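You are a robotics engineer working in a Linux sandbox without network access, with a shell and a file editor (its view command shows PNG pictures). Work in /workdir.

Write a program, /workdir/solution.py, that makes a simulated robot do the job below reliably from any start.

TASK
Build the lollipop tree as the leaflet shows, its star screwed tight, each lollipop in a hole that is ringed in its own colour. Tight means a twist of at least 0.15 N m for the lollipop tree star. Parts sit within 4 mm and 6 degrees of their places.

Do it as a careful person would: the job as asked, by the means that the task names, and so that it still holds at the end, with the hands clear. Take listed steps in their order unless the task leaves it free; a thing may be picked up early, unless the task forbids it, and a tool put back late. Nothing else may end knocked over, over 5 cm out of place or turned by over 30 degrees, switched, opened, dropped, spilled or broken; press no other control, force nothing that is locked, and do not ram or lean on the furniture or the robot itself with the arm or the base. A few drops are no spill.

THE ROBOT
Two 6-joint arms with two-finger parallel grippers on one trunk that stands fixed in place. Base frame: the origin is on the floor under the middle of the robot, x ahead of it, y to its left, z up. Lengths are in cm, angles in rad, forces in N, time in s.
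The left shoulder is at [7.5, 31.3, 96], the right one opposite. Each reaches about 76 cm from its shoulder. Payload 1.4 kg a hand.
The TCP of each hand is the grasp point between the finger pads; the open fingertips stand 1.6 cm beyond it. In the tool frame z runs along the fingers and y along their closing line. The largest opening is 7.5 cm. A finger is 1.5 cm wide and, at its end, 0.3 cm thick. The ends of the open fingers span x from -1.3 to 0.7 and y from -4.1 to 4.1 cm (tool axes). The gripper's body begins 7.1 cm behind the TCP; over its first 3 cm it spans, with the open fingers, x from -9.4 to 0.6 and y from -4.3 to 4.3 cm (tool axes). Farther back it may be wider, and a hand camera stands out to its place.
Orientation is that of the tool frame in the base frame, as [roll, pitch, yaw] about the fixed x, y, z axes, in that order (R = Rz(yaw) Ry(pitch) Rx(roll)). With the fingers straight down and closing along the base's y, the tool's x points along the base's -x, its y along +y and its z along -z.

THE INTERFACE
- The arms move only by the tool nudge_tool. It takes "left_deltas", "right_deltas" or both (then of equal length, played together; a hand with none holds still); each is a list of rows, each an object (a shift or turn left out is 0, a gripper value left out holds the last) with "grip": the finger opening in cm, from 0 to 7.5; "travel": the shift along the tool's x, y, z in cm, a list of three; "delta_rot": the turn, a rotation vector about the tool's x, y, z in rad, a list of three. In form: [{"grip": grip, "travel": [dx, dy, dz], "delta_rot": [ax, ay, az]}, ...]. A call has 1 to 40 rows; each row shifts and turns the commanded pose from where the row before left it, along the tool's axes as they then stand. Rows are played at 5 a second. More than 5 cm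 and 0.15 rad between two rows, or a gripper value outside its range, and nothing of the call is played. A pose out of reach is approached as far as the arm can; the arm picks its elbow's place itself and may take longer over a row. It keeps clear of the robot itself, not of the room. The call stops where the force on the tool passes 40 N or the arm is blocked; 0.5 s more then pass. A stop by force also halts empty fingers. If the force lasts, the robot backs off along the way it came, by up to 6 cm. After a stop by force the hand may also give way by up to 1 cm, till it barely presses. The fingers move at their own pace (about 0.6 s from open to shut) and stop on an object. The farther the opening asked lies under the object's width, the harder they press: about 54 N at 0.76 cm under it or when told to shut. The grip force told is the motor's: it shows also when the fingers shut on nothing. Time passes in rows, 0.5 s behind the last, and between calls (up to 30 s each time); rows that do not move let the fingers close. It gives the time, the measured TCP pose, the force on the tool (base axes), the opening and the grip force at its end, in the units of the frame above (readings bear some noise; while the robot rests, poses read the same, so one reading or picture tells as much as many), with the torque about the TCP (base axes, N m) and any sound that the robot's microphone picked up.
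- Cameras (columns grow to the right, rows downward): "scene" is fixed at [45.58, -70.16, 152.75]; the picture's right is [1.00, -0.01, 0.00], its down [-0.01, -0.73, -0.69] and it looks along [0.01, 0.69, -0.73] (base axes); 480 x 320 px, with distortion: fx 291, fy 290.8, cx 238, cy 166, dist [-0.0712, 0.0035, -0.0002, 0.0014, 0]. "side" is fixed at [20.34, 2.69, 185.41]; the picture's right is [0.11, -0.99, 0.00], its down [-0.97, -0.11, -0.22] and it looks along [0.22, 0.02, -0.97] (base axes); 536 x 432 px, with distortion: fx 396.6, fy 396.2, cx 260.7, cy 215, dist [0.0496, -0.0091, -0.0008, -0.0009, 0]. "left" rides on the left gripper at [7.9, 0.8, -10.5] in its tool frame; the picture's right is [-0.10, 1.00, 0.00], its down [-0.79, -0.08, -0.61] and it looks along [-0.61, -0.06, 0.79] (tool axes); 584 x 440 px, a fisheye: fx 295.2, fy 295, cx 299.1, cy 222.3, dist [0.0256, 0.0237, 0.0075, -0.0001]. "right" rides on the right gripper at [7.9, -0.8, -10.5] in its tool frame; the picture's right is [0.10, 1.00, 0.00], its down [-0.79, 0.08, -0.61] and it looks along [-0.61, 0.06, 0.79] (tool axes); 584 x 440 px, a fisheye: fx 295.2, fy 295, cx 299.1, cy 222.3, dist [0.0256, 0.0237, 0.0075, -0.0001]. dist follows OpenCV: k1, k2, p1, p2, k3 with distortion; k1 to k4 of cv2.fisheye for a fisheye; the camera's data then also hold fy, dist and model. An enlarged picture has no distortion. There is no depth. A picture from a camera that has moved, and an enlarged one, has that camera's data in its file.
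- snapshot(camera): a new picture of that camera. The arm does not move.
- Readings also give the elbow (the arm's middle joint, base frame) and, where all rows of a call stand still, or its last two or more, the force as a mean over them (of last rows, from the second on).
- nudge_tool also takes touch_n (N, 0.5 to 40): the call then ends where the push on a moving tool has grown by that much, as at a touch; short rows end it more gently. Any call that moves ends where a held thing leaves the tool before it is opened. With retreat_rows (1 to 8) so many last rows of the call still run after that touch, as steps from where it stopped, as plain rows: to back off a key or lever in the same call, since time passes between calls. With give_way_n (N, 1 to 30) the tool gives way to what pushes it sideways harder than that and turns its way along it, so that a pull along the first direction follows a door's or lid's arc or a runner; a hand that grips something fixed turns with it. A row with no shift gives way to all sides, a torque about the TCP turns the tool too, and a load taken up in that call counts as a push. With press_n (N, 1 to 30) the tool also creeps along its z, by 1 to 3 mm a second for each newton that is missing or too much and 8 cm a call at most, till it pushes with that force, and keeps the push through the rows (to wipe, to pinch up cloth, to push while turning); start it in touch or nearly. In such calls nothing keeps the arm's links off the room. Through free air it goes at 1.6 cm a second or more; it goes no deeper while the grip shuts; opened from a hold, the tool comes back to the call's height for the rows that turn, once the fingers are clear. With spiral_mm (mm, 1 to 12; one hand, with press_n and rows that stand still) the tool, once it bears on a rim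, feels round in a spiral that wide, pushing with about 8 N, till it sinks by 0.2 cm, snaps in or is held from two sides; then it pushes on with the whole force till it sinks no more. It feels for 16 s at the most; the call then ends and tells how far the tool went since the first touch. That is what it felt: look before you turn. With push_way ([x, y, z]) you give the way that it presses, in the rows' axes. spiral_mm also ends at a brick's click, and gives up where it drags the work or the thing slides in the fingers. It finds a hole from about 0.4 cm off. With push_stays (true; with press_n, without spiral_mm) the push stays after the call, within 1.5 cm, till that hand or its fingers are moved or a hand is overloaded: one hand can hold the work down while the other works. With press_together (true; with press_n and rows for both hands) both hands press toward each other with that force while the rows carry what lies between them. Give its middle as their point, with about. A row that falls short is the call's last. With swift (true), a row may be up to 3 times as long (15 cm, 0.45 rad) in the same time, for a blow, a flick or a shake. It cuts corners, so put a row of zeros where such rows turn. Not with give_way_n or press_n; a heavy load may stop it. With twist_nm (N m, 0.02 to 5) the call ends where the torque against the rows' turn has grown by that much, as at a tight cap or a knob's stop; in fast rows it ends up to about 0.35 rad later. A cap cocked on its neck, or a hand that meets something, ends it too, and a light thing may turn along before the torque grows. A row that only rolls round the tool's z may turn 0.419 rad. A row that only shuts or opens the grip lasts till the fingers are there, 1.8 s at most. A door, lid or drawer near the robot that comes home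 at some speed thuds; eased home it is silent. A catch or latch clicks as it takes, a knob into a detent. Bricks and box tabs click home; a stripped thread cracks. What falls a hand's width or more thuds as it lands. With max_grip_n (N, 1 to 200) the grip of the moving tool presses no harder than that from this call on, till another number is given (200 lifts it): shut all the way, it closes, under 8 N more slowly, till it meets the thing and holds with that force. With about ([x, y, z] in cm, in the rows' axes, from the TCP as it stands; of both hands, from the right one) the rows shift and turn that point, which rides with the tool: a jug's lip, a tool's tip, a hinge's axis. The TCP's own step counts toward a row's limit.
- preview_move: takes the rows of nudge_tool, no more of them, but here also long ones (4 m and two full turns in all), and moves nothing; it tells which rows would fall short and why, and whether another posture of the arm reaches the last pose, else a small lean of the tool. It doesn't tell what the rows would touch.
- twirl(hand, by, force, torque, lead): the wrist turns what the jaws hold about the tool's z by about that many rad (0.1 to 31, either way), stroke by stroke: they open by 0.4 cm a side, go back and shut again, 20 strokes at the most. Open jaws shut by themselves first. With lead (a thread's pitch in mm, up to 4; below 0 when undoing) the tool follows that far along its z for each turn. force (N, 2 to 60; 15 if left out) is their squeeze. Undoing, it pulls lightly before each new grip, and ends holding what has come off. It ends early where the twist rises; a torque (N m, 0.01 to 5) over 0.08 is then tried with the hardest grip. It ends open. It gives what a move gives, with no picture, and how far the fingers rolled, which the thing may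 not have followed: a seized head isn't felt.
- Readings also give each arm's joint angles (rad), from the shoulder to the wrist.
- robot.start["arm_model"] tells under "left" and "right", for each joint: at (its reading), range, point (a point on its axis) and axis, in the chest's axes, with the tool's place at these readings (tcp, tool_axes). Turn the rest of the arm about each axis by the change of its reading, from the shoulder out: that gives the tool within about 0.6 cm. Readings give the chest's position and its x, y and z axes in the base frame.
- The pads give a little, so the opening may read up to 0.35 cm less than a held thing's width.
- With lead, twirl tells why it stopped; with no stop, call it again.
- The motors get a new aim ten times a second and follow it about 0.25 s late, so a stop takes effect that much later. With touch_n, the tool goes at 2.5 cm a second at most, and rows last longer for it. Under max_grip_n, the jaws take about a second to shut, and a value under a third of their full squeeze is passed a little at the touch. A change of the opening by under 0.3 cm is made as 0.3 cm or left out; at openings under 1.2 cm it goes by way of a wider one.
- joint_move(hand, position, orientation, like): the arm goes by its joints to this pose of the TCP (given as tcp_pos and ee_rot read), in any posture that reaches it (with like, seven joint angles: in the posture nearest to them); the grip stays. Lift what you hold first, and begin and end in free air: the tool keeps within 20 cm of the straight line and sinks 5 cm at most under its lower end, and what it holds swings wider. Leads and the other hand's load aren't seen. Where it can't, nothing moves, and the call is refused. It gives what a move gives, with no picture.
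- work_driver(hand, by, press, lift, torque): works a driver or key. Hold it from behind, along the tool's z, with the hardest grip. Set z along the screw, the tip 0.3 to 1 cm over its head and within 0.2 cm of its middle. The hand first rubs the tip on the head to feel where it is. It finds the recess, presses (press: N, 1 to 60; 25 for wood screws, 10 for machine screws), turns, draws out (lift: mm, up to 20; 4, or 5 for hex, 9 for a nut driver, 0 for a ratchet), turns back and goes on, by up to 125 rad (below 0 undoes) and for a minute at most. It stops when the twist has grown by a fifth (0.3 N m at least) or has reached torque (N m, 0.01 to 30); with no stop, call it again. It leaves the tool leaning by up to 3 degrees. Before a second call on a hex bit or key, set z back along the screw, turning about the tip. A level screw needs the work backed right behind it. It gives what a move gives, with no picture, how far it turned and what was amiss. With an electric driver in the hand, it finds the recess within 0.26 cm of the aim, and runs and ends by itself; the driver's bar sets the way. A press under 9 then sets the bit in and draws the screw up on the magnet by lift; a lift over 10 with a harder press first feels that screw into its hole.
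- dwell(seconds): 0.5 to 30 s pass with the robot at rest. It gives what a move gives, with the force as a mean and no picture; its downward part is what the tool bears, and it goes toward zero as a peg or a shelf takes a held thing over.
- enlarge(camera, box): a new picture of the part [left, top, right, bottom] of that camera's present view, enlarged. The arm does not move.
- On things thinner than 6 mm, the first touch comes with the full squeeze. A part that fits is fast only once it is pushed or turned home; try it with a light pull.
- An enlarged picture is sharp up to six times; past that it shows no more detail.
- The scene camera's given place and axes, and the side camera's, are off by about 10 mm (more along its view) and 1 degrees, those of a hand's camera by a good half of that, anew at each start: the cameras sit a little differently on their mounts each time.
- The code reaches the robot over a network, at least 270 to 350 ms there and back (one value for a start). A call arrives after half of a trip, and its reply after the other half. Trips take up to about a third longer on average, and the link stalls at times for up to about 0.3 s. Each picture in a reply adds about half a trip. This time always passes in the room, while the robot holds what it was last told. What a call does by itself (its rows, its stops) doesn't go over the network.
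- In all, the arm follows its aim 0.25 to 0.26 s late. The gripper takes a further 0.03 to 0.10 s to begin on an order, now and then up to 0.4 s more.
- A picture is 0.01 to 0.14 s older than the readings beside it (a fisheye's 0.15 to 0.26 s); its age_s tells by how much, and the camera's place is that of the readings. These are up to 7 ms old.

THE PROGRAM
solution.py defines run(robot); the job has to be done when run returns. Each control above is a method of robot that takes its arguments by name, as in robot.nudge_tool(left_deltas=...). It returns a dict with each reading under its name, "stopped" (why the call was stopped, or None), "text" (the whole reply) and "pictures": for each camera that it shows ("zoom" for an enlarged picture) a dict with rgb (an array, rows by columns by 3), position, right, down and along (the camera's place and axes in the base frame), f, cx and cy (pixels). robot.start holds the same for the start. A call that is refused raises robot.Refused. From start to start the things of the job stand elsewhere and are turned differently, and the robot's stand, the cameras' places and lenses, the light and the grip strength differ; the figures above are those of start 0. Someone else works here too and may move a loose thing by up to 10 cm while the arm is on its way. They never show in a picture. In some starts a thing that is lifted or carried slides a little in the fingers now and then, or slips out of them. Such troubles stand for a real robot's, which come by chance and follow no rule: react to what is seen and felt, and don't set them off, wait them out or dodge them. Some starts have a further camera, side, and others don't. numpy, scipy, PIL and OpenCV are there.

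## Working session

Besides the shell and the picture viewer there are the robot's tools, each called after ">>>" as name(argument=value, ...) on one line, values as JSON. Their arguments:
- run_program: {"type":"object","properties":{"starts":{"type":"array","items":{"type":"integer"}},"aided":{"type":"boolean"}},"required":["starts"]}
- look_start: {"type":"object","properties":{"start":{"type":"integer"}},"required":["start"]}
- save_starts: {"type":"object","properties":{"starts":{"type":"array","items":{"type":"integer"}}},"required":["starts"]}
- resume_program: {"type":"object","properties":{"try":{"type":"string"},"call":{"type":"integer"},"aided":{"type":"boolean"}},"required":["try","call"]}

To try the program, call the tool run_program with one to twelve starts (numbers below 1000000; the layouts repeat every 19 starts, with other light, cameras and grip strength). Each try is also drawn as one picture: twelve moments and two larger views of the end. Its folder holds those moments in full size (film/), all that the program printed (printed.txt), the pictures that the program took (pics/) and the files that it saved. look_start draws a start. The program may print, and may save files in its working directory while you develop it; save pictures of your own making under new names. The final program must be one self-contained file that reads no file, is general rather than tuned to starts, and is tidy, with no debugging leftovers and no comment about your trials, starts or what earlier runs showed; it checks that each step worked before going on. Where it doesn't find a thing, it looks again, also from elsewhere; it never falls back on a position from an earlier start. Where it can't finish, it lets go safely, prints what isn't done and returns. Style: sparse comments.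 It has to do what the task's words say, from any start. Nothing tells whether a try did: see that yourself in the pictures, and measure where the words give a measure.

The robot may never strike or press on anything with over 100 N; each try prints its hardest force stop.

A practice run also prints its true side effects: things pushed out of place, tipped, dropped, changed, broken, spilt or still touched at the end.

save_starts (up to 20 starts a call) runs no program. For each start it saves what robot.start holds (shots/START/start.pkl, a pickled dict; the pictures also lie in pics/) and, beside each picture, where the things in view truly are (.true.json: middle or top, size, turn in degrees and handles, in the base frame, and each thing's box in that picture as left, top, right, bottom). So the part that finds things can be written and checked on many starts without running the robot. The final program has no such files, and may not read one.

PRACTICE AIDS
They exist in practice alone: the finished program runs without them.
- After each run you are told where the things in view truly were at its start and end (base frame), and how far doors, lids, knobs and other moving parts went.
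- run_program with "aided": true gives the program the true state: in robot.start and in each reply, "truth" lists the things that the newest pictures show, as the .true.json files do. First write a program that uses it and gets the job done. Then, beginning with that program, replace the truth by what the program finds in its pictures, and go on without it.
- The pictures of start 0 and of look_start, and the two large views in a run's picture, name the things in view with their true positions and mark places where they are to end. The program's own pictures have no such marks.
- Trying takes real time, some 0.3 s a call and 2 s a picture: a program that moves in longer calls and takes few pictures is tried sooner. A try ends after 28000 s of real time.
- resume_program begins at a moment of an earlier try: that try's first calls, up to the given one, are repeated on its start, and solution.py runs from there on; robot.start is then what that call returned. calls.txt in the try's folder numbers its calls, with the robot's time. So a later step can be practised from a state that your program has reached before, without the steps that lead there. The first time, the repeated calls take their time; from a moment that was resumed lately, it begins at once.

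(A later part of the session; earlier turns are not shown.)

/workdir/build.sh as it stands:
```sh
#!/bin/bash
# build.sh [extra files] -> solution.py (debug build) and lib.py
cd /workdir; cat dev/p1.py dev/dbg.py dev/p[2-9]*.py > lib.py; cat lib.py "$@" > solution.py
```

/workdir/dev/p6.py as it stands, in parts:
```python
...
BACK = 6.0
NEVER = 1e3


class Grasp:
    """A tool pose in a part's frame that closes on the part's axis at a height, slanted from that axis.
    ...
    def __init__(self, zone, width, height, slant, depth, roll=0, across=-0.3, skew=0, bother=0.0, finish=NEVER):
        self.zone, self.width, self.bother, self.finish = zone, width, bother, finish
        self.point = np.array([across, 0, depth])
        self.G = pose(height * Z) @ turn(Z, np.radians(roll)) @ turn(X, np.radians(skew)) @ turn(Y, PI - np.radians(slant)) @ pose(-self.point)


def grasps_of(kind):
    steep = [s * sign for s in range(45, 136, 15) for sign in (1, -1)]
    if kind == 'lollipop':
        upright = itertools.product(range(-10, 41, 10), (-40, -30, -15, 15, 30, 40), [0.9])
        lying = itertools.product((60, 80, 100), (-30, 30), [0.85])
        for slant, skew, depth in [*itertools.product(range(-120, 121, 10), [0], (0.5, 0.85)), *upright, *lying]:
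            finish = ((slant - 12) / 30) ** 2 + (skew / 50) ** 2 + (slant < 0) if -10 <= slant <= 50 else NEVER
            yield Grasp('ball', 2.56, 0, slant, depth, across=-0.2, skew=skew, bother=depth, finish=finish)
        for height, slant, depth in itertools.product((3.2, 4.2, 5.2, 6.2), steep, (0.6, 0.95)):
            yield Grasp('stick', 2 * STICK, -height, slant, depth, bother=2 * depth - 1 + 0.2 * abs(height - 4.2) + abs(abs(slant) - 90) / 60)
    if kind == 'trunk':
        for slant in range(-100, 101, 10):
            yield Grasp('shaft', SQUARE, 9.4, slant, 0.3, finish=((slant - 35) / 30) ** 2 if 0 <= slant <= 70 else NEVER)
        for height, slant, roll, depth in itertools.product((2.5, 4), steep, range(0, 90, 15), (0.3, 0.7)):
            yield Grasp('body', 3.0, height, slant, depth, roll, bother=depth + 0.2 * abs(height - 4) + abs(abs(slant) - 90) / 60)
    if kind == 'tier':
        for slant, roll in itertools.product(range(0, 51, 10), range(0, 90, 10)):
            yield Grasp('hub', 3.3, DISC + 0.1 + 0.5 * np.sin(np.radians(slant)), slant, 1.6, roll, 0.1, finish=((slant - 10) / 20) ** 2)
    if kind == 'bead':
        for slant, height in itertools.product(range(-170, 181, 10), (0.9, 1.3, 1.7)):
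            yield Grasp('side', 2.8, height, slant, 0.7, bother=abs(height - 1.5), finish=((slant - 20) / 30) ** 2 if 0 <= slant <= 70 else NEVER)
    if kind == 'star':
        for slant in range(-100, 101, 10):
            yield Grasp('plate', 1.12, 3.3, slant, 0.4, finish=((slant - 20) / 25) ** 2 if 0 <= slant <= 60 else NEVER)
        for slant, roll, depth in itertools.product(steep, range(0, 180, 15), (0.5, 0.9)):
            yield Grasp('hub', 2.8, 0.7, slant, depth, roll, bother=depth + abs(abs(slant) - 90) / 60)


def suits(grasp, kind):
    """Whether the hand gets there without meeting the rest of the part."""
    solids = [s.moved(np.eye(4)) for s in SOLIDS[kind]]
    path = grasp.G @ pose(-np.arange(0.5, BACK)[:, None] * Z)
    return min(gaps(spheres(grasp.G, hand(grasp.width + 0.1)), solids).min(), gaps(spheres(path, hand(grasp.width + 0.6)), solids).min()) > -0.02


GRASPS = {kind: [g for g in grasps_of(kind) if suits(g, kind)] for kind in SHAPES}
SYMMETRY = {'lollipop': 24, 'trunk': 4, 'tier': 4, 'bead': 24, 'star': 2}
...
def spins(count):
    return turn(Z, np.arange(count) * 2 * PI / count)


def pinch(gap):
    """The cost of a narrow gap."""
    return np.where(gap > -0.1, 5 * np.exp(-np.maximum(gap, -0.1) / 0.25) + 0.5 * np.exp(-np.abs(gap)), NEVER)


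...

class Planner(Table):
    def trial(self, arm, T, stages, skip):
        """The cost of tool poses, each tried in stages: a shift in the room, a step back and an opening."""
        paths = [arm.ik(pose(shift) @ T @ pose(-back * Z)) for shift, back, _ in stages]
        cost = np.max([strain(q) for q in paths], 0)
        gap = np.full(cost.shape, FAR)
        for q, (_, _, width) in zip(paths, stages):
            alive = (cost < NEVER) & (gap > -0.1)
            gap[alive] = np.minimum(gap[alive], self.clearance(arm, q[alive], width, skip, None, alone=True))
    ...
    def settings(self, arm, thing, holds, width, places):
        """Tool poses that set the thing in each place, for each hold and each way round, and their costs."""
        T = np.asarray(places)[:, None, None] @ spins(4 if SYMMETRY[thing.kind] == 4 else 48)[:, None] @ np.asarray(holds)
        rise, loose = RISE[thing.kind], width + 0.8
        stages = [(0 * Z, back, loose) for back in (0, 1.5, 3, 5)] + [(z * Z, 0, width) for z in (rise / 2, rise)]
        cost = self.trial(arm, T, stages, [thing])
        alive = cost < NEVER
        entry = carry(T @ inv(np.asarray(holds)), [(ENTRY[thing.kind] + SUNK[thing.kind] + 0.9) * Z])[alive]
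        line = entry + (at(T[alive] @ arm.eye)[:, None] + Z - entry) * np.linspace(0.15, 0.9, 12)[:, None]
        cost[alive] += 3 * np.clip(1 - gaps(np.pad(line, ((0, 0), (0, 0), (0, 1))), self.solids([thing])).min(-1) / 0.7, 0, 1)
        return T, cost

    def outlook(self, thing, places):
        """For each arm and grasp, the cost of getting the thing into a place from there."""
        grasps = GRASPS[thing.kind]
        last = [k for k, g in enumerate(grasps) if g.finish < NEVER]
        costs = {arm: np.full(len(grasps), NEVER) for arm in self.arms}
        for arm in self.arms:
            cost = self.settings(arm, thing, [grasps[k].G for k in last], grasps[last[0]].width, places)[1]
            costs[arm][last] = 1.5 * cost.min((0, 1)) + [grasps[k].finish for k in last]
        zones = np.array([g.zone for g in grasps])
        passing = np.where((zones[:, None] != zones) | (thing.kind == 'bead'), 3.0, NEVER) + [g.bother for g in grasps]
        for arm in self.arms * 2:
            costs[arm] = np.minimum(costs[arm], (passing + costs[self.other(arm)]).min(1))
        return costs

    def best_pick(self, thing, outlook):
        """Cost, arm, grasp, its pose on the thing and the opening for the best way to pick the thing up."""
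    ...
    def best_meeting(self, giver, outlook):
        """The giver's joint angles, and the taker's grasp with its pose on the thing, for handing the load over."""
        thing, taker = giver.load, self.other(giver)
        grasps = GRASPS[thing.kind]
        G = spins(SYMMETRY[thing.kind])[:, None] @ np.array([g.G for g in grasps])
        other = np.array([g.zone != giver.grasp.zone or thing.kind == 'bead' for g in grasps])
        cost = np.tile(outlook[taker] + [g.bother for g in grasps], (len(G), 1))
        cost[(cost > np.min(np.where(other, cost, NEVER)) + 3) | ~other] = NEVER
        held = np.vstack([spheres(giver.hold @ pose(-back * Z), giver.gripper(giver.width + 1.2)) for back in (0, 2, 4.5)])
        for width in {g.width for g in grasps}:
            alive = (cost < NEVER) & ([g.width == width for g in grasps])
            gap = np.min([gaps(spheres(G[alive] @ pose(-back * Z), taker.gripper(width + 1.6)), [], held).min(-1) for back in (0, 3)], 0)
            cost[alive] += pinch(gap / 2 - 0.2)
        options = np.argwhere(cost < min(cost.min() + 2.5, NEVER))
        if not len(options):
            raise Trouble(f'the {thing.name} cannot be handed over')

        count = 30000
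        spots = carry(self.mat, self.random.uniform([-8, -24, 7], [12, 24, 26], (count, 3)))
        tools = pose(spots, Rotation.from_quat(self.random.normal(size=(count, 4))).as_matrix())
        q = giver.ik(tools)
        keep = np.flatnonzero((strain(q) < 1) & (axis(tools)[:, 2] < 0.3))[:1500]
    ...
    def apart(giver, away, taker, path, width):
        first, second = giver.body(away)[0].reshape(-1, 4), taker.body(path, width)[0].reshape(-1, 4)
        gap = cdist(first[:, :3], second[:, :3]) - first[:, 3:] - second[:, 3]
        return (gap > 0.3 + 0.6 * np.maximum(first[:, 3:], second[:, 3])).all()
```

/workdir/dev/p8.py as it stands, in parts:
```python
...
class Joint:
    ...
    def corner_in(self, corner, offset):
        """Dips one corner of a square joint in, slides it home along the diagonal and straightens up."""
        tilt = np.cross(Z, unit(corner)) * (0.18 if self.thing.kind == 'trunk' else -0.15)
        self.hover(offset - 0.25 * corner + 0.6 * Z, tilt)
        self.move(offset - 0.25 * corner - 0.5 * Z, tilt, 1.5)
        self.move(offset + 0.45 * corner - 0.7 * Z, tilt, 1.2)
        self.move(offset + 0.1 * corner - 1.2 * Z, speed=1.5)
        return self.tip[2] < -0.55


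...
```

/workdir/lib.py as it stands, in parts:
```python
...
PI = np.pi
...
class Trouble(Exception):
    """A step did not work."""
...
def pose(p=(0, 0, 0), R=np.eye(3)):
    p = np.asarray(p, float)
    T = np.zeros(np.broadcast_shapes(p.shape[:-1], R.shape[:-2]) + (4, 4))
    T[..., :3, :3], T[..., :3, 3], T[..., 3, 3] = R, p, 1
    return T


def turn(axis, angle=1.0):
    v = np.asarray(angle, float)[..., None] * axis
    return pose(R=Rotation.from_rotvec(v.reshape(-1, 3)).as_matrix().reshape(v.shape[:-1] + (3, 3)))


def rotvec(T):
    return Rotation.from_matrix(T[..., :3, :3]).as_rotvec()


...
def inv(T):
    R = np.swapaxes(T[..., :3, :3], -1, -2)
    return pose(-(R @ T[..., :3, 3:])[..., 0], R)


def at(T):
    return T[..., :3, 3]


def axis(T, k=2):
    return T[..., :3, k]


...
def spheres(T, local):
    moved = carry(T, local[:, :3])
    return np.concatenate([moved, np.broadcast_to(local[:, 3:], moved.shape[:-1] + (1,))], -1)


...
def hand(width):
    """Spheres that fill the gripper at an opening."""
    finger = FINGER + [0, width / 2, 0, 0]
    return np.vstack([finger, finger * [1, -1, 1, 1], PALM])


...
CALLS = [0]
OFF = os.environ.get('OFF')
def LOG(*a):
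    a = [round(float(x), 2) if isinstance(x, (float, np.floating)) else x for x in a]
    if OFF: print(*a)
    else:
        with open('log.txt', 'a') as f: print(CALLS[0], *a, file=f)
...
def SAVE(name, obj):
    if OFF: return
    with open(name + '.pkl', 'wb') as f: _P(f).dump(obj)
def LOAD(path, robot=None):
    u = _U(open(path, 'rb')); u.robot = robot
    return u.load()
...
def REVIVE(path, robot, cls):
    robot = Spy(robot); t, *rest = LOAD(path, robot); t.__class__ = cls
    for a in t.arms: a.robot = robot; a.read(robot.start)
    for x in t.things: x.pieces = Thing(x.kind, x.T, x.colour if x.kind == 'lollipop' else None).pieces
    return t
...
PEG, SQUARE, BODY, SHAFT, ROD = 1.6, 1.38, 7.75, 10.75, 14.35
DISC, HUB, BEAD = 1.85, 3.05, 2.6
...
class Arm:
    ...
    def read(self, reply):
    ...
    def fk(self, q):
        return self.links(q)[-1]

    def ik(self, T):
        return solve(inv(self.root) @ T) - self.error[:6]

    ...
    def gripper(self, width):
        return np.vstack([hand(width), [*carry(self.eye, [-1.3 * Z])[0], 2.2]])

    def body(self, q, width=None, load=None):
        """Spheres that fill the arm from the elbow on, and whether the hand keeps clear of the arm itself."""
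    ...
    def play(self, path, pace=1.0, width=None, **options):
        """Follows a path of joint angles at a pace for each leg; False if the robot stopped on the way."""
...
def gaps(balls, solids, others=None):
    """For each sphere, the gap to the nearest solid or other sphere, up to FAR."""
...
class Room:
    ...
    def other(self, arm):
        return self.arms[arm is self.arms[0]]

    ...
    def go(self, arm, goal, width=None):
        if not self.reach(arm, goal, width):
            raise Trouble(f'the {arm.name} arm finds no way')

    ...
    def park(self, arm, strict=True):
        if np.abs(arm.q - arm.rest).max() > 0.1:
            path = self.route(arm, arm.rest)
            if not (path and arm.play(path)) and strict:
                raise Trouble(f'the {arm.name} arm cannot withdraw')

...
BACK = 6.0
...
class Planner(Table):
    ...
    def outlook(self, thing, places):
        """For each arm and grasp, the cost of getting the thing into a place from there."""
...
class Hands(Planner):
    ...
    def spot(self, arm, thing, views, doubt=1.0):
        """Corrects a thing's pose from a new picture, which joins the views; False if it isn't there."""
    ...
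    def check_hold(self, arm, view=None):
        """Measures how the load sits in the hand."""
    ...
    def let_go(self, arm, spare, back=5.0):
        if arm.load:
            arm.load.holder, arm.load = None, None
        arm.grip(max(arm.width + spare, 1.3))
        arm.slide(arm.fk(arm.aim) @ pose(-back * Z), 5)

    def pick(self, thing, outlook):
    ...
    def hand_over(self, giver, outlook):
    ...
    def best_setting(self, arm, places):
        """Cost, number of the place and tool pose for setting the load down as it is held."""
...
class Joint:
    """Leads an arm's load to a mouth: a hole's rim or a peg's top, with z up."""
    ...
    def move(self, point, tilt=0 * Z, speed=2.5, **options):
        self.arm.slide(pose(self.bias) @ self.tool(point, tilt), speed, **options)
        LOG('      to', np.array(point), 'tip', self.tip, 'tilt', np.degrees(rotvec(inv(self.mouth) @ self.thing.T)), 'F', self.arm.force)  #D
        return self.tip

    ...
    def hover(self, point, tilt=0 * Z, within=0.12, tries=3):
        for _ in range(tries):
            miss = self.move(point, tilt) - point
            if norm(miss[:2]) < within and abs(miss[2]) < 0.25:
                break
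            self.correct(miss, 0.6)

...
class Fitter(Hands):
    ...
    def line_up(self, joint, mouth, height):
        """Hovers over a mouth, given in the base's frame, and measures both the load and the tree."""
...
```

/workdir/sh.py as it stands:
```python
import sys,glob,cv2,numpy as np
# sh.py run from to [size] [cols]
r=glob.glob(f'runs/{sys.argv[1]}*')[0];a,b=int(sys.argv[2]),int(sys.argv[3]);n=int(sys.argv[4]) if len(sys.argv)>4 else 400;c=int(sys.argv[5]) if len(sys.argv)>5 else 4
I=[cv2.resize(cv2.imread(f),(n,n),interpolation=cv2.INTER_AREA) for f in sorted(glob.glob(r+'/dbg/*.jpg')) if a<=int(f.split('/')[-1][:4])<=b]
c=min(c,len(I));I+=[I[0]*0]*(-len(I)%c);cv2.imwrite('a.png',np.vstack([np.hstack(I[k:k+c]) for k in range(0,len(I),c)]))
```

```bash
cd /workdir; cat runs/021_start4/log.txt
```

```text
0 pick trunk 0.58 left shaft [39.5  20.85 76.8 ] axis in tool [-0.5   0.   -0.87] 2.98
2    spot trunk [-0.5  -0.43  0.04] [ -4.11   4.32 -10.83] q 0.7
2 pick trunk 0.59 left shaft [39.01 20.42 76.83] axis in tool [-0.5   0.   -0.87] 2.98
4    spot trunk [ 0.12 -0.02  0.07] [ 0.76 -1.96 -4.19] q 0.64
6    spot trunk [ 0.01  0.   -0.03] [-0.03 -0.52  0.27] q 0.64
11    take left shaft off [0.08 0.01 0.05] [ 0.16 -0.15 -0.04]
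12    width 1.33 1.38 53.3
14    hold trunk [4.55 0.02 8.31] [-0.52 -0.   -0.86] moved [ 0.16 -0.02 -0.05] 0.92 q 0.43
14 setting 0.12 0.07
16       to [0.  0.  0.9] tip [ 0.01 -0.02  0.99] tilt [-0.19  0.4   0.27] F [ 8.1 -5.3  0.4]
17    hold trunk [4.55 0.01 8.35] [-0.52 -0.01 -0.85] moved [ 0.   -0.    0.03] 0.37 q 0.53
17    tree [-0.02 -0.02  0.05] [-0.15 -0.12 -0.03] q 0.88
17    corners [0.03 0.03 0.41 0.03]
18       to [ 0.25 -0.25  0.6 ] tip [-0.09 -0.32  0.12] tilt [-6.48 -6.42 -0.24] F [ 2.2 -2.  -0.6]
19       to [ 0.25 -0.25  0.6 ] tip [ 0.12 -0.27  0.39] tilt [-6.58 -6.77 -0.3 ] F [ 6.5 -5.8 -0.8]
20       to [ 0.25 -0.25  0.6 ] tip [ 0.1  -0.27  0.38] tilt [-6.57 -6.65 -0.3 ] F [ 1.1  0.3 -2.6]
21       to [ 0.25 -0.25 -0.5 ] tip [ 0.46 -0.38  0.17] tilt [-6.97 -7.25 -0.27] F [-1.3  0.4 -0.3]
22       to [-0.45  0.45 -0.7 ] tip [ 0.21 -0.15 -0.03] tilt [-7.62 -7.91 -0.28] F [ 5.3 -6.  -1.7]
23       to [-0.1  0.1 -1.2] tip [ 0.04  0.12 -0.65] tilt [-0.1   0.51 -0.16] F [-3.8  2.9 -0.7]
24       to [-0.  -0.  -2.1] tip [ 0.04  0.13 -1.43] tilt [ 0.11  0.79 -0.17] F [-1.7  1.5  0.8]
27    spot trunk [0.33 0.03 0.03] [-0.07 -2.04  0.17] q 0.89
27    left [ 0.38  0.03 -1.57] [-0.04  0.    1.  ] ([48.5, 2.0, 83.6], 0, -89.0)
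27 seated True 193.4
27 pick tier 1.88 left hub [37.53 30.42 75.13] axis in tool [-0.5   0.   -0.87] 4.9
29    spot tier [0.04 0.14 0.03] [-0.54  0.01  0.01] q 0.97
31    spot tier [ 0.    0.01 -0.02] [ 0.01 -0.02 -0.01] q 0.97
35    take left hub off [ 0.06 -0.03 -0.02] [-0.66  0.23  0.25]
36    width 3.21 3.3 52.6
38    hold tier [ 1.2  -0.02  3.48] [-0.5   0.01 -0.87] moved [ 0.09 -0.12 -0.01] 0.17 q 0.85
38 setting 0.43 1.29
40       to [0.  0.  4.5] tip [0.06 0.02 4.41] tilt [-0.4  -0.8  -0.12] F [-2.2  2.6 -2.3]
41    hold tier [ 1.2  -0.04  3.49] [-0.5   0.01 -0.87] moved [ 0.   -0.03  0.01] 0.1 q 0.96
41    tree [0.1  0.08 0.06] [ 0.01 -0.09  0.3 ] q 0.63
42       to [0.  0.  4.1] tip [0.05 0.09 3.98] tilt [-0.44 -0.68 -0.33] F [ 4.6 -3.2  1. ]
42    corners [0.31 0.33 0.79 0.32]
43       to [0.25 0.25 0.6 ] tip [0.23 0.18 0.23] tilt [-6.54  4.94  0.14] F [-4.   5.5 -2.8]
44       to [0.25 0.25 0.6 ] tip [0.24 0.23 0.5 ] tilt [-6.54  4.96  0.07] F [ 2.  -1.1 -0.4]
45       to [ 0.25  0.25 -0.5 ] tip [ 0.28  0.19 -0.45] tilt [-6.56  5.17  0.08] F [-4.5  5.7 -2.4]
46       to [-0.45 -0.45 -0.7 ] tip [-0.25 -0.11 -0.46] tilt [-6.57  5.53 -0.06] F [ 1.  -1.6  0.8]
47       to [-0.1 -0.1 -1.2] tip [ 0.03  0.05 -0.98] tilt [-0.78 -0.39 -0.23] F [ 6.2 -6.6 -0.9]
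48       to [-0.  -0.  -3.5] tip [-0.05  0.15 -2.85] tilt [-0.46 -0.24 -0.03] F [ 0.9 -2.6  1.6]
51    spot tier [-0.06 -0.12  0.14] [-0.07 -0.2  -0.02] q 0.97
51    left [ 0.07  0.11 -2.86] [-0.01  0.    1.  ] ([48.6, 2.0, 86.5], 0, -180.0)
51 seated True 231.8
51 pick bead 3.66 left side [ 39.34 -15.75  75.1 ] axis in tool [-0.34  0.   -0.94] 4.4
52    go left 2 [ 38.09 -13.67  83.4 ] off 0.6
53    spot bead [0.03 0.11 0.06] [ 0.3  -0.35 -0.  ] q 0.94
55    spot bead [ 0.    0.01 -0.02] [ 0.11 -0.08 -0.  ] q 0.97
59    take left side off [ 0.05 -0.17  0.19] [-0.06 -0.24 -0.24]
60    width 2.7 2.8 31.0
62    hold bead [0.25 0.   2.08] [-0.32  0.03 -0.95] moved [ 0.01 -0.15 -0.02] 2.19 q 0.83
62 setting 2.7 1.98
64       to [0.  0.  0.9] tip [-0.04  0.12  0.68] tilt [0.21 0.1  0.01] F [-4.9  3.2 -1.8]
65    hold bead [ 0.27 -0.02  2.08] [-0.33  0.03 -0.94] moved [ 0.02 -0.02 -0.  ] 0.6 q 0.79
65    tree [0.11 0.08 0.2 ] [-0.31 -0.14  0.27] q 0.83
66       to [0.  0.  0.4] tip [-0.11  0.18  0.12] tilt [0.52 0.17 0.07] F [ 9.8 -7.9  2.7]
67       to [0.  0.  0.4] tip [0.   0.1  0.66] tilt [ 0.28 -0.17  0.1 ] F [-2.   1.8 -0.9]
68       to [ 0.   0.  -0.8] tip [-0.04  0.12 -0.91] tilt [0.53 0.33 0.08] F [11.6 -7.6  2.2]
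69       to [-0.   -0.   -4.05] tip [ 0.11  0.05 -3.5 ] tilt [ 0.15 -0.21  0.13] F [ 3.8 -2.1  0.8]
72    spot bead [0.06 0.08 0.  ] [ 0.14  0.06 -0.  ] q 0.79
72    left [ 0.06  0.08 -3.55] [-0.  0.  1.] ([48.6, 2.0, 89.4], 0, -88.0)
72 seated True 262.7
```

```bash
cd /workdir; export OMP_NUM_THREADS=1 OPENBLAS_NUM_THREADS=1; tail -1 runs/021_start4/calls.txt; ls runs/021_start4/*.pkl
python - <<'E'
s=open('dev/p6.py').read()
s=s.replace("""yield Grasp('plate', 1.12, 3.3, slant, 0.4, finish=((slant - 20) / 25) ** 2 if 0 <= slant <= 60 else NEVER)""","""yield Grasp('plate', 1.12, 3.5, slant, 0.6, finish=((slant - 30) / 40) ** 2 if 0 <= slant <= 80 else NEVER)""")
s=s.replace("""        return T, cost
""","""        if thing.kind == 'star':
            cost += 4 * (1 - sweeps(cost).clip(0, 18) / 18)
        return T, cost
""")
s=s.replace("spins(4 if SYMMETRY[thing.kind] == 4 else 48)","spins(4 if SYMMETRY[thing.kind] == 4 else NOTCHES)")
s=s.replace("NEVER = 1e3\n","NEVER = 1e3\nNOTCHES = 48\n")
s=s.replace("""class Planner(Table):""",'''def sweeps(cost):
    """From costs for each notch of a full turn, how many notches the hand can go on clockwise from each."""
    return np.cumprod([np.roll(cost < 2.5, k, -2) for k in range(32)], 0).sum(0) - 1


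class Planner(Table):''')
open('dev/p6.py','w').write(s)
s=open('dev/p8.py').read()
s=s.replace("corner + 0.6 * Z, tilt)","corner + 0.85 * Z, tilt, 0.15, 2)")
open('dev/p8.py','w').write(s)
E
./build.sh
cat > t1.py <<'E'
exec(open('tl.py').read())
for s in (4,2,1,6):
    t,tr=LOAD(f'st/{s}.pkl');t.__class__=Fitter;print(s,at(t.base))
    for x in t.things[:3]: x.T=t.base@pose({'trunk':0,'tier':BODY,'bead':BODY+HUB}[x.kind]*Z)
    x=t.things[3];gs=[g for g in GRASPS['star'] if g.zone=='plate'];P=t.base@pose((ROD-.5)*Z)
    for a in t.arms:
        T=P@spins(48)[:,None]@np.array([g.G for g in gs])
        c=t.trial(a,T,[(0*Z,0,2.5),(0*Z,4,4)],[x]);R=sweeps(c)
        print(a.name,[(int(round(np.degrees(np.arctan2(g.G[0,2],-g.G[2,2])))),int(R[:,k].max()*7.5),int(R[:,k].argmax()*7.5)) for k,g in enumerate(gs) if R[:,k].max()>0])
E
python t1.py
```

```text
148 263.1 s enlarge
runs/021_start4/at14.pkl
runs/021_start4/at27.pkl
runs/021_start4/at38.pkl
runs/021_start4/at51.pkl
runs/021_start4/at62.pkl
runs/021_start4/at72.pkl
4 [49.69  2.42 77.32]
left [(-70, 7, 217), (-60, 7, 90), (-50, 7, 90), (-40, 7, 90), (-30, 7, 90), (20, 15, 337), (30, 97, 15), (40, 120, 30), (50, 127, 30), (60, 127, 30), (70, 127, 30), (80, 127, 30), (90, 112, 22)]
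right [(-50, 7, 157), (30, 75, 75), (40, 105, 90), (50, 120, 97), (60, 127, 97), (70, 127, 97), (80, 127, 97), (90, 105, 82)]
2 [53.9  -4.22 77.37]
left [(40, 67, 0), (50, 97, 15), (60, 112, 22), (70, 120, 22), (80, 127, 30), (90, 127, 30), (100, 97, 15)]
right [(-60, 7, 150), (-50, 7, 150), (30, 75, 67), (40, 105, 82), (50, 120, 90), (60, 127, 90), (70, 135, 97), (80, 135, 97), (90, 120, 90)]
1 [43.33  7.21 77.49]
left [(-80, 7, 217), (-70, 7, 90), (-60, 22, 225), (-50, 22, 225), (-40, 22, 225), (-30, 22, 225), (-20, 22, 225), (-10, 15, 217), (10, 82, 7), (20, 135, 37), (30, 150, 45), (40, 150, 45), (50, 150, 45), (60, 142, 37), (70, 135, 37), (80, 127, 30), (90, 105, 22)]
right [(-60, 7, 165), (-50, 7, 165), (-40, 7, 165), (30, 90, 90), (40, 120, 105), (50, 127, 105), (60, 135, 112), (70, 135, 112), (80, 135, 112), (90, 120, 105)]
6 [37.56  6.2  77.7 ]
left [(-70, 15, 217), (-60, 22, 90), (-50, 22, 90), (-40, 30, 90), (-30, 30, 90), (-20, 30, 90), (-10, 37, 90), (0, 37, 82), (10, 180, 52), (20, 165, 45), (30, 165, 45), (40, 157, 45), (50, 150, 37), (60, 142, 37), (70, 82, 337), (80, 75, 337), (90, 82, 352)]
right [(-70, 7, 300), (-60, 15, 172), (-50, 15, 172), (-40, 15, 172), (-30, 15, 172), (-20, 7, 172), (20, 97, 97), (30, 127, 112), (40, 135, 120), (50, 142, 120), (60, 142, 120), (70, 90, 120), (80, 82, 112), (90, 75, 82)]
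```

```bash
cd /workdir; cat > dev/p8a.py <<'E'


# ---------------------------------------------------------------- the star

PLATE = [g for g in GRASPS['star'] if g.zone == 'plate' and g.finish < NEVER]
NOTCH = 2 * PI / NOTCHES


class Turner(Fitter):
    def best_stroke(self, star):
        """Arm, grasp, its pose on the star and the number of notches for the next clockwise stroke."""
        T = star.T @ spins(NOTCHES)[:, None] @ np.array([g.G for g in PLATE])
        cost = np.array([self.trial(arm, T, [(0 * Z, 0, 2.7), (0 * Z, 2.5, 4), (0 * Z, BACK, 5)], [star]) for arm in self.arms])
        reach = sweeps(cost)
        onward = reach.max((0, 2))
        onward = np.maximum(onward, np.roll(onward, NOTCHES // 2))
        options = [(n + 0.8 * min(onward[spin - n], onward[spin - n - 1], onward[spin - n + 1]) - 2 * PLATE[k].finish, a, k, spin, n)
                   for a, k, spin in itertools.product((0, 1), range(len(PLATE)), (0, NOTCHES // 2)) for n in range(1, reach[a, spin, k] + 1)]
        if not options:
            raise Trouble('the star is out of reach')
        _, a, k, spin, n = max(options)
        return self.arms[a], PLATE[k], spins(NOTCHES)[spin] @ PLATE[k].G, n

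    def stroke(self, arm, notches, press):
        star = arm.load
        start, bias = star.T, pose(at(arm.fk(arm.aim)) - at(arm.T) - press * Z)
        for k in range(0, notches, 4):
            ks = np.arange(k + 1, min(k + 4, notches) + 1)
            path = arm.ik(bias @ start @ turn(Z, -ks * NOTCH) @ arm.hold)
            arm.play(list(path), 0.7)
            LOG('      turn', ks[-1] * 7.5, 'at', at(inv(self.base) @ star.T), np.degrees(rotvec(inv(start) @ star.T)), 'w', arm.width, 'M', arm.torque, 'F', arm.force)
            if arm.width > 1.3: return True
        return False
E
cat > dev/e5.py <<'E'
def run(robot):
    t=REVIVE(f'/workdir/runs/021_start4/at72.pkl',robot,Turner);x=t.things[3];mouth=ROD*Z
    P=[t.base@pose(mouth)];o=t.outlook(x,P)
    t.pick(x,o)
    for k in range(3):
        c,_,T=t.best_setting(x.holder,P);LOG('setting',c,o[x.holder].min())
        if c<8 and x.holder.grasp.finish<NEVER:break
        t.hand_over(x.holder,o)
    a=x.holder;t.park(t.other(a));t.go(a,a.ik(pose(2.2*Z)@T));SAVE(f'at{CALLS[0]}',(t,))
    j=Joint(a,t.base@pose(mouth));t.line_up(j,mouth,.9);j.hover(.3*Z,within=.08,tries=4);j.move(-.4*Z,speed=1.5);j.move(-.9*Z,speed=1.5);t.check_hold(a)
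    SAVE(f'at{CALLS[0]}',(t,))
    t.stroke(a,12,0);t.check_hold(a);t.let_go(a,1.6);t.spot(a,x,[]);LOG('star',at(inv(t.base)@x.T),axis(x.T))
    SAVE(f'at{CALLS[0]}',(t,))
E
./build.sh dev/e5.py
```

```text
(no output)
```

>>> resume_program(try="021_start4", call=148)

```text
start 4: the program crashed; ended at 284 s after 14 calls; force stops 0; side effects: wk finial is still touched; picture: runs/022_start4/film.png
truly, at the start (base frame, cm): lollipop tree trunk middle [38.0, 20.0, 83.0], turned -90.0 degrees; lollipop tree upper tier middle [36.7, 30.1, 76.4], turned 99.0 degrees; lollipop tree bead middle [38.0, -16.0, 76.2], turned -90.0 degrees; red ball lollipop middle [70.7, 32.7, 74.9], turned 162.0 degrees; orange ball lollipop middle [56.6, -22.4, 79.3], turned -90.0 degrees; green ball lollipop middle [49.4, -28.6, 79.3], turned -90.0 degrees; blue ball lollipop middle [60.5, 43.4, 75.3], turned 99.0 degrees; purple ball lollipop middle [54.7, -39.7, 76.2], turned -109.0 degrees; red ball lollipop middle [61.2, 24.0, 75.3], turned 131.0 degrees; orange ball lollipop middle [41.6, 43.4, 75.3], turned -160.0 degrees; green ball lollipop middle [60.8, -39.1, 76.2], turned -118.0 degrees; blue ball lollipop middle [56.6, 26.4, 79.3], turned -90.0 degrees; purple ball lollipop middle [47.5, 40.8, 76.2], turned 49.0 degrees; pink ball lollipop middle [49.6, -16.5, 79.3], turned -90.0 degrees; pink ball lollipop middle [53.9, 44.7, 76.2], turned -24.0 degrees; pink ball lollipop middle [56.4, -16.4, 79.3], turned -90.0 degrees
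truly, at the end (base frame, cm): lollipop tree trunk middle [48.5, 2.0, 83.6], turned -90.0 degrees; lollipop tree upper tier middle [48.5, 2.0, 86.5], turned -180.0 degrees; lollipop tree bead middle [48.6, 2.0, 89.4], turned -88.0 degrees; red ball lollipop middle [70.7, 32.7, 74.9], turned 162.0 degrees; orange ball lollipop middle [56.6, -22.4, 79.3], turned -90.0 degrees; green ball lollipop middle [49.4, -28.6, 79.3], turned -90.0 degrees; blue ball lollipop middle [60.5, 43.4, 75.3], turned 99.0 degrees; purple ball lollipop middle [54.7, -39.7, 76.2], turned -109.0 degrees; red ball lollipop middle [61.2, 24.0, 75.3], turned 131.0 degrees; orange ball lollipop middle [41.6, 43.4, 75.3], turned -160.0 degrees; green ball lollipop middle [60.8, -39.1, 76.2], turned -118.0 degrees; blue ball lollipop middle [56.6, 26.4, 79.3], turned -90.0 degrees; purple ball lollipop middle [47.5, 40.8, 76.2], turned 49.0 degrees; pink ball lollipop middle [49.6, -16.5, 79.3], turned -90.0 degrees; pink ball lollipop middle [53.9, 44.7, 76.2], turned -24.0 degrees; pink ball lollipop middle [56.4, -16.4, 79.3], turned -90.0 degrees
Traceback (most recent call last):
  File "solution.py", line 1820, in run
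    t.hand_over(x.holder,o)
    ~~~~~~~~~~~^^^^^^^^^^^^
  File "solution.py", line 1652, in hand_over
    q, grasp, G = self.best_meeting(giver, outlook)
                  ~~~~~~~~~~~~~~~~~^^^^^^^^^^^^^^^^
  File "solution.py", line 1558, in best_meeting
    raise Trouble(f'the hands find no place to pass the {thing.name}')
<run_path>.Trouble: the hands find no place to pass the star
```

```bash
cd /workdir; cat runs/022_start4/log.txt; python sh.py 022 0 100 400 4
```

```text
0 pick star 6.19 right hub [ 45.6  -36.74  76.85] axis in tool [-0.97  0.    0.26] 4.4
3    spot star [ 0.18 -0.08 -0.03] [-0.87  0.25  0.04] q 0.94
5    spot star [ 0.02  0.   -0.04] [-0.15 -0.2   0.01] q 0.95
11    take right hub off [ 0.06 -0.01 -0.03] [-0.43  0.05 -0.13]
12    width 2.53 2.8 31.6
14    hold star [0.24 0.08 0.56] [-0.98 -0.05  0.17] moved [-0.02 -0.05 -0.02] 5.74 q 0.68
14 setting 1004.02 1.38
```

```bash
cd /workdir; export OMP_NUM_THREADS=1 OPENBLAS_NUM_THREADS=1
python - <<'E'
s=open('dev/p6.py').read()
s=s.replace("""class Planner(Table):
""",'''def padded(balls):
    return balls * [1, 1, 1, 1.25] + [0, 0, 0, 0.12]


def crowding(arm, hold, width, G, widths):
    """The cost of a second hand taking a part at each of G while the first has it in a hold."""
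    first = padded(np.vstack([spheres(hold @ pose(-back * Z), arm.gripper(width + 1.2)) for back in (0, 2.5, 5)]))
    gap = np.zeros(len(G))
    for width in set(widths):
        second = spheres(G[widths == width] @ pose(-np.array([0, 3])[:, None, None] * Z), padded(arm.gripper(width + 1.6)))
        gap[widths == width] = gaps(second, [], first).min((0, 2))
    return pinch(gap / 2 - 0.1)


class Planner(Table):
    passing = {}

    def awkwardness(self, kind):
        """For each grasp, how hard it is to hand the part on from it."""
        if kind not in self.passing:
            grasps, costs = GRASPS[kind], []
            for grasp in grasps:
                others = [g for g in grasps if g.follows(grasp)]
                others = self.random.choice([g for g in others if g.finish < 1.5] or others or grasps, 24)
                G = self.random.choice(spins(SYMMETRY[kind]), 24) @ np.array([g.G for g in others])
                costs.append(np.sort(crowding(self.arms[0], grasp.G, grasp.width, G, np.array([g.width for g in others])))[2])
            self.passing[kind] = 3 + 2 * np.array(costs)
        return self.passing[kind]

''')
s=s.replace("""@ pose(-self.point)

""","""@ pose(-self.point)

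    def follows(self, grasp):
        return self.zone != grasp.zone or self.zone == 'side'

""")
s=s.replace("""        zones = np.array([g.zone for g in grasps])
        passing = np.where((zones[:, None] != zones) | (thing.kind == 'bead'), 3.0, NEVER) + [g.bother for g in grasps]
""","""        passing = np.array([[g.bother if g.follows(held) else NEVER for g in grasps] for held in grasps]) + self.awkwardness(thing.kind)[:, None]
""")
a=s.index("        other = np.array([g.zone != giver.grasp.zone");b=s.index("        options = np.argwhere")
s=s[:a]+"""        cost = np.tile(outlook[taker] + [g.bother if g.follows(giver.grasp) else NEVER for g in grasps], (len(G), 1))
        alive = cost < min(cost.min() + 3, NEVER)
        cost[~alive] = NEVER
        cost[alive] += crowding(giver, giver.hold, giver.width, G[alive], np.array([g.width for g in grasps])[alive.nonzero()[1]])
"""+s[b:]
a=s.index("        first, second = giver.body(away)")
s=s[:a]+"""        first, second = giver.body(away)[0].reshape(-1, 4), taker.body(path, width)[0].reshape(-1, 4)
        return gaps(padded(first), [], padded(second)).min() > 0
"""
s=s.replace("""        for slant, roll, depth in itertools.product(steep, range(0, 180, 15), (0.5, 0.9)):
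            yield Grasp('hub', 2.8, 0.7, slant, depth, roll, bother=depth + abs(abs(slant) - 90) / 60)""","""        for slant, roll, depth in itertools.product(steep, range(0, 180, 15), (0.5, 0.9)):
            yield Grasp('hub', 2.75, 0.7, slant, depth, roll, 0, bother=depth + abs(abs(slant) - 90) / 60)""")
s=s.replace("hand(grasp.width + 0.1)","hand(grasp.width + 0.12)")
open('dev/p6.py','w').write(s)
E
./build.sh
cat > t1.py <<'E'
exec(open('tl.py').read());OFF='2'
t,=LOAD('runs/021_start4/at72.pkl');t.__class__=Hands
for k in GRASPS:
    if k!='tier':
        t0=time.time();w=t.awkwardness(k);print(k,len(w),np.percentile(w,[0,10,30,50,70,90]),time.time()-t0)
x=t.things[3];a=t.arms[1];gs=GRASPS['star'];w=t.awkwardness('star')
sl=lambda g:int(round(np.degrees(np.arctan2(-g.G[2,0],-g.G[2,2]))))
for s in sorted({sl(g) for g in gs if g.zone=='hub'}): print(s,np.array([c for g,c in zip(gs,w) if g.zone=='hub' and sl(g)==s]).round(0).clip(0,99))
P=[t.base@pose(ROD*Z)];o=t.outlook(x,P);c,a,g,G,_=t.best_pick(x,o);print(c,a.name,g.zone,sl(g))
a.load,a.hold,a.grasp,x.holder,a.width=x,G,g,a,g.width;t0=time.time()
q,g2,G2=t.best_meeting(a,o);print(g2.zone,sl(g2),at(a.fk(q)))
E
python t1.py
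```

```text
lollipop 187 [ 3.28  3.28  3.28  3.41  4.15 12.76] 1.07513427734375
trunk 343 [   3.28    3.28    3.28    3.35    4.78 2003.  ] 1.8803932666778564
bead 108 [   4.73    7.5  2003.   2003.   2003.   2003.  ] 0.963592529296875
star 215 [   3.74    4.63    6.3     7.67   10.41 2003.  ] 1.4439764022827148
-135 [ 9.  7. 10.  8.  9.  8.  7.  6.  5.  4.  5.  7.  6.  9.  7. 11.  8.]
-120 [8. 8. 8. 9. 8. 7. 7. 6. 5. 4. 4. 4. 5. 7. 6. 8. 7. 8. 8.]
-105 [7. 6. 7. 8. 7. 7. 6. 6. 5. 5. 5. 4. 4. 4. 5. 4. 5. 5. 6. 6. 7. 7. 7. 7.]
-90 [7. 7. 7. 7. 7. 6. 6. 6. 5. 5. 4. 4. 4. 4. 5. 4. 5. 5. 6. 6. 6. 6. 7. 6.]
-75 [7. 8. 8. 8. 7. 7. 7. 6. 6. 6. 5. 5. 5. 5. 5. 5. 6. 6. 7. 6. 7. 7. 8. 8.]
-60 [10. 10. 99. 11. 10. 10. 99. 10. 10. 99. 99. 99. 12.  9. 10. 99.  9. 99. 10. 11. 11.]
-45 [17. 14. 99. 15. 16. 99. 99. 99.]
45 [99. 99. 99. 99. 99. 99.]
60 [99. 99. 99. 99. 99. 99.]
75 [99. 99. 99. 99. 99. 99.]
90 [19. 16. 99. 16. 19. 16.]
105 [14. 10. 14. 12. 14. 14. 14. 12.]
120 [11.  9. 11.  9. 12.  9.  8.  8. 12.  9. 13.  9.]
135 [10.  8. 13.  8. 10.  8.  6.  6.  5.  7. 11.  9. 13.  8.]
12.978006990713844 right hub 135
   meeting 12 2.23 792 5042 3.49
plate 50 [46.02 24.05 88.2 ]
```

```bash
cd /workdir; cat build.sh; wc -l dev/*; ls runs | tail -10
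```

```text
#!/bin/bash
# build.sh [extra files] -> solution.py (debug build) and lib.py
cd /workdir; cat dev/p1.py dev/dbg.py dev/p[2-9]*.py > lib.py; cat lib.py "$@" > solution.py
    58 dev/dbg.py
    33 dev/e1.py
    34 dev/e2.py
     2 dev/e3.py
    18 dev/e4.py
    13 dev/e5.py
   232 dev/p1.py
   112 dev/p2.py
    51 dev/p2a.py
   111 dev/p2b.py
   293 dev/p2c.py
   132 dev/p3.py
   190 dev/p4.py
   204 dev/p5.py
   206 dev/p6.py
   105 dev/p7.py
   110 dev/p8.py
    33 dev/p8a.py
    87 dev/x0.py
   103 dev/x1.py
  2127 total
015_start9
016_start16
016_start18
017_start3
017_start4
018_start4
019_start4
020_start4
021_start4
022_start4
```

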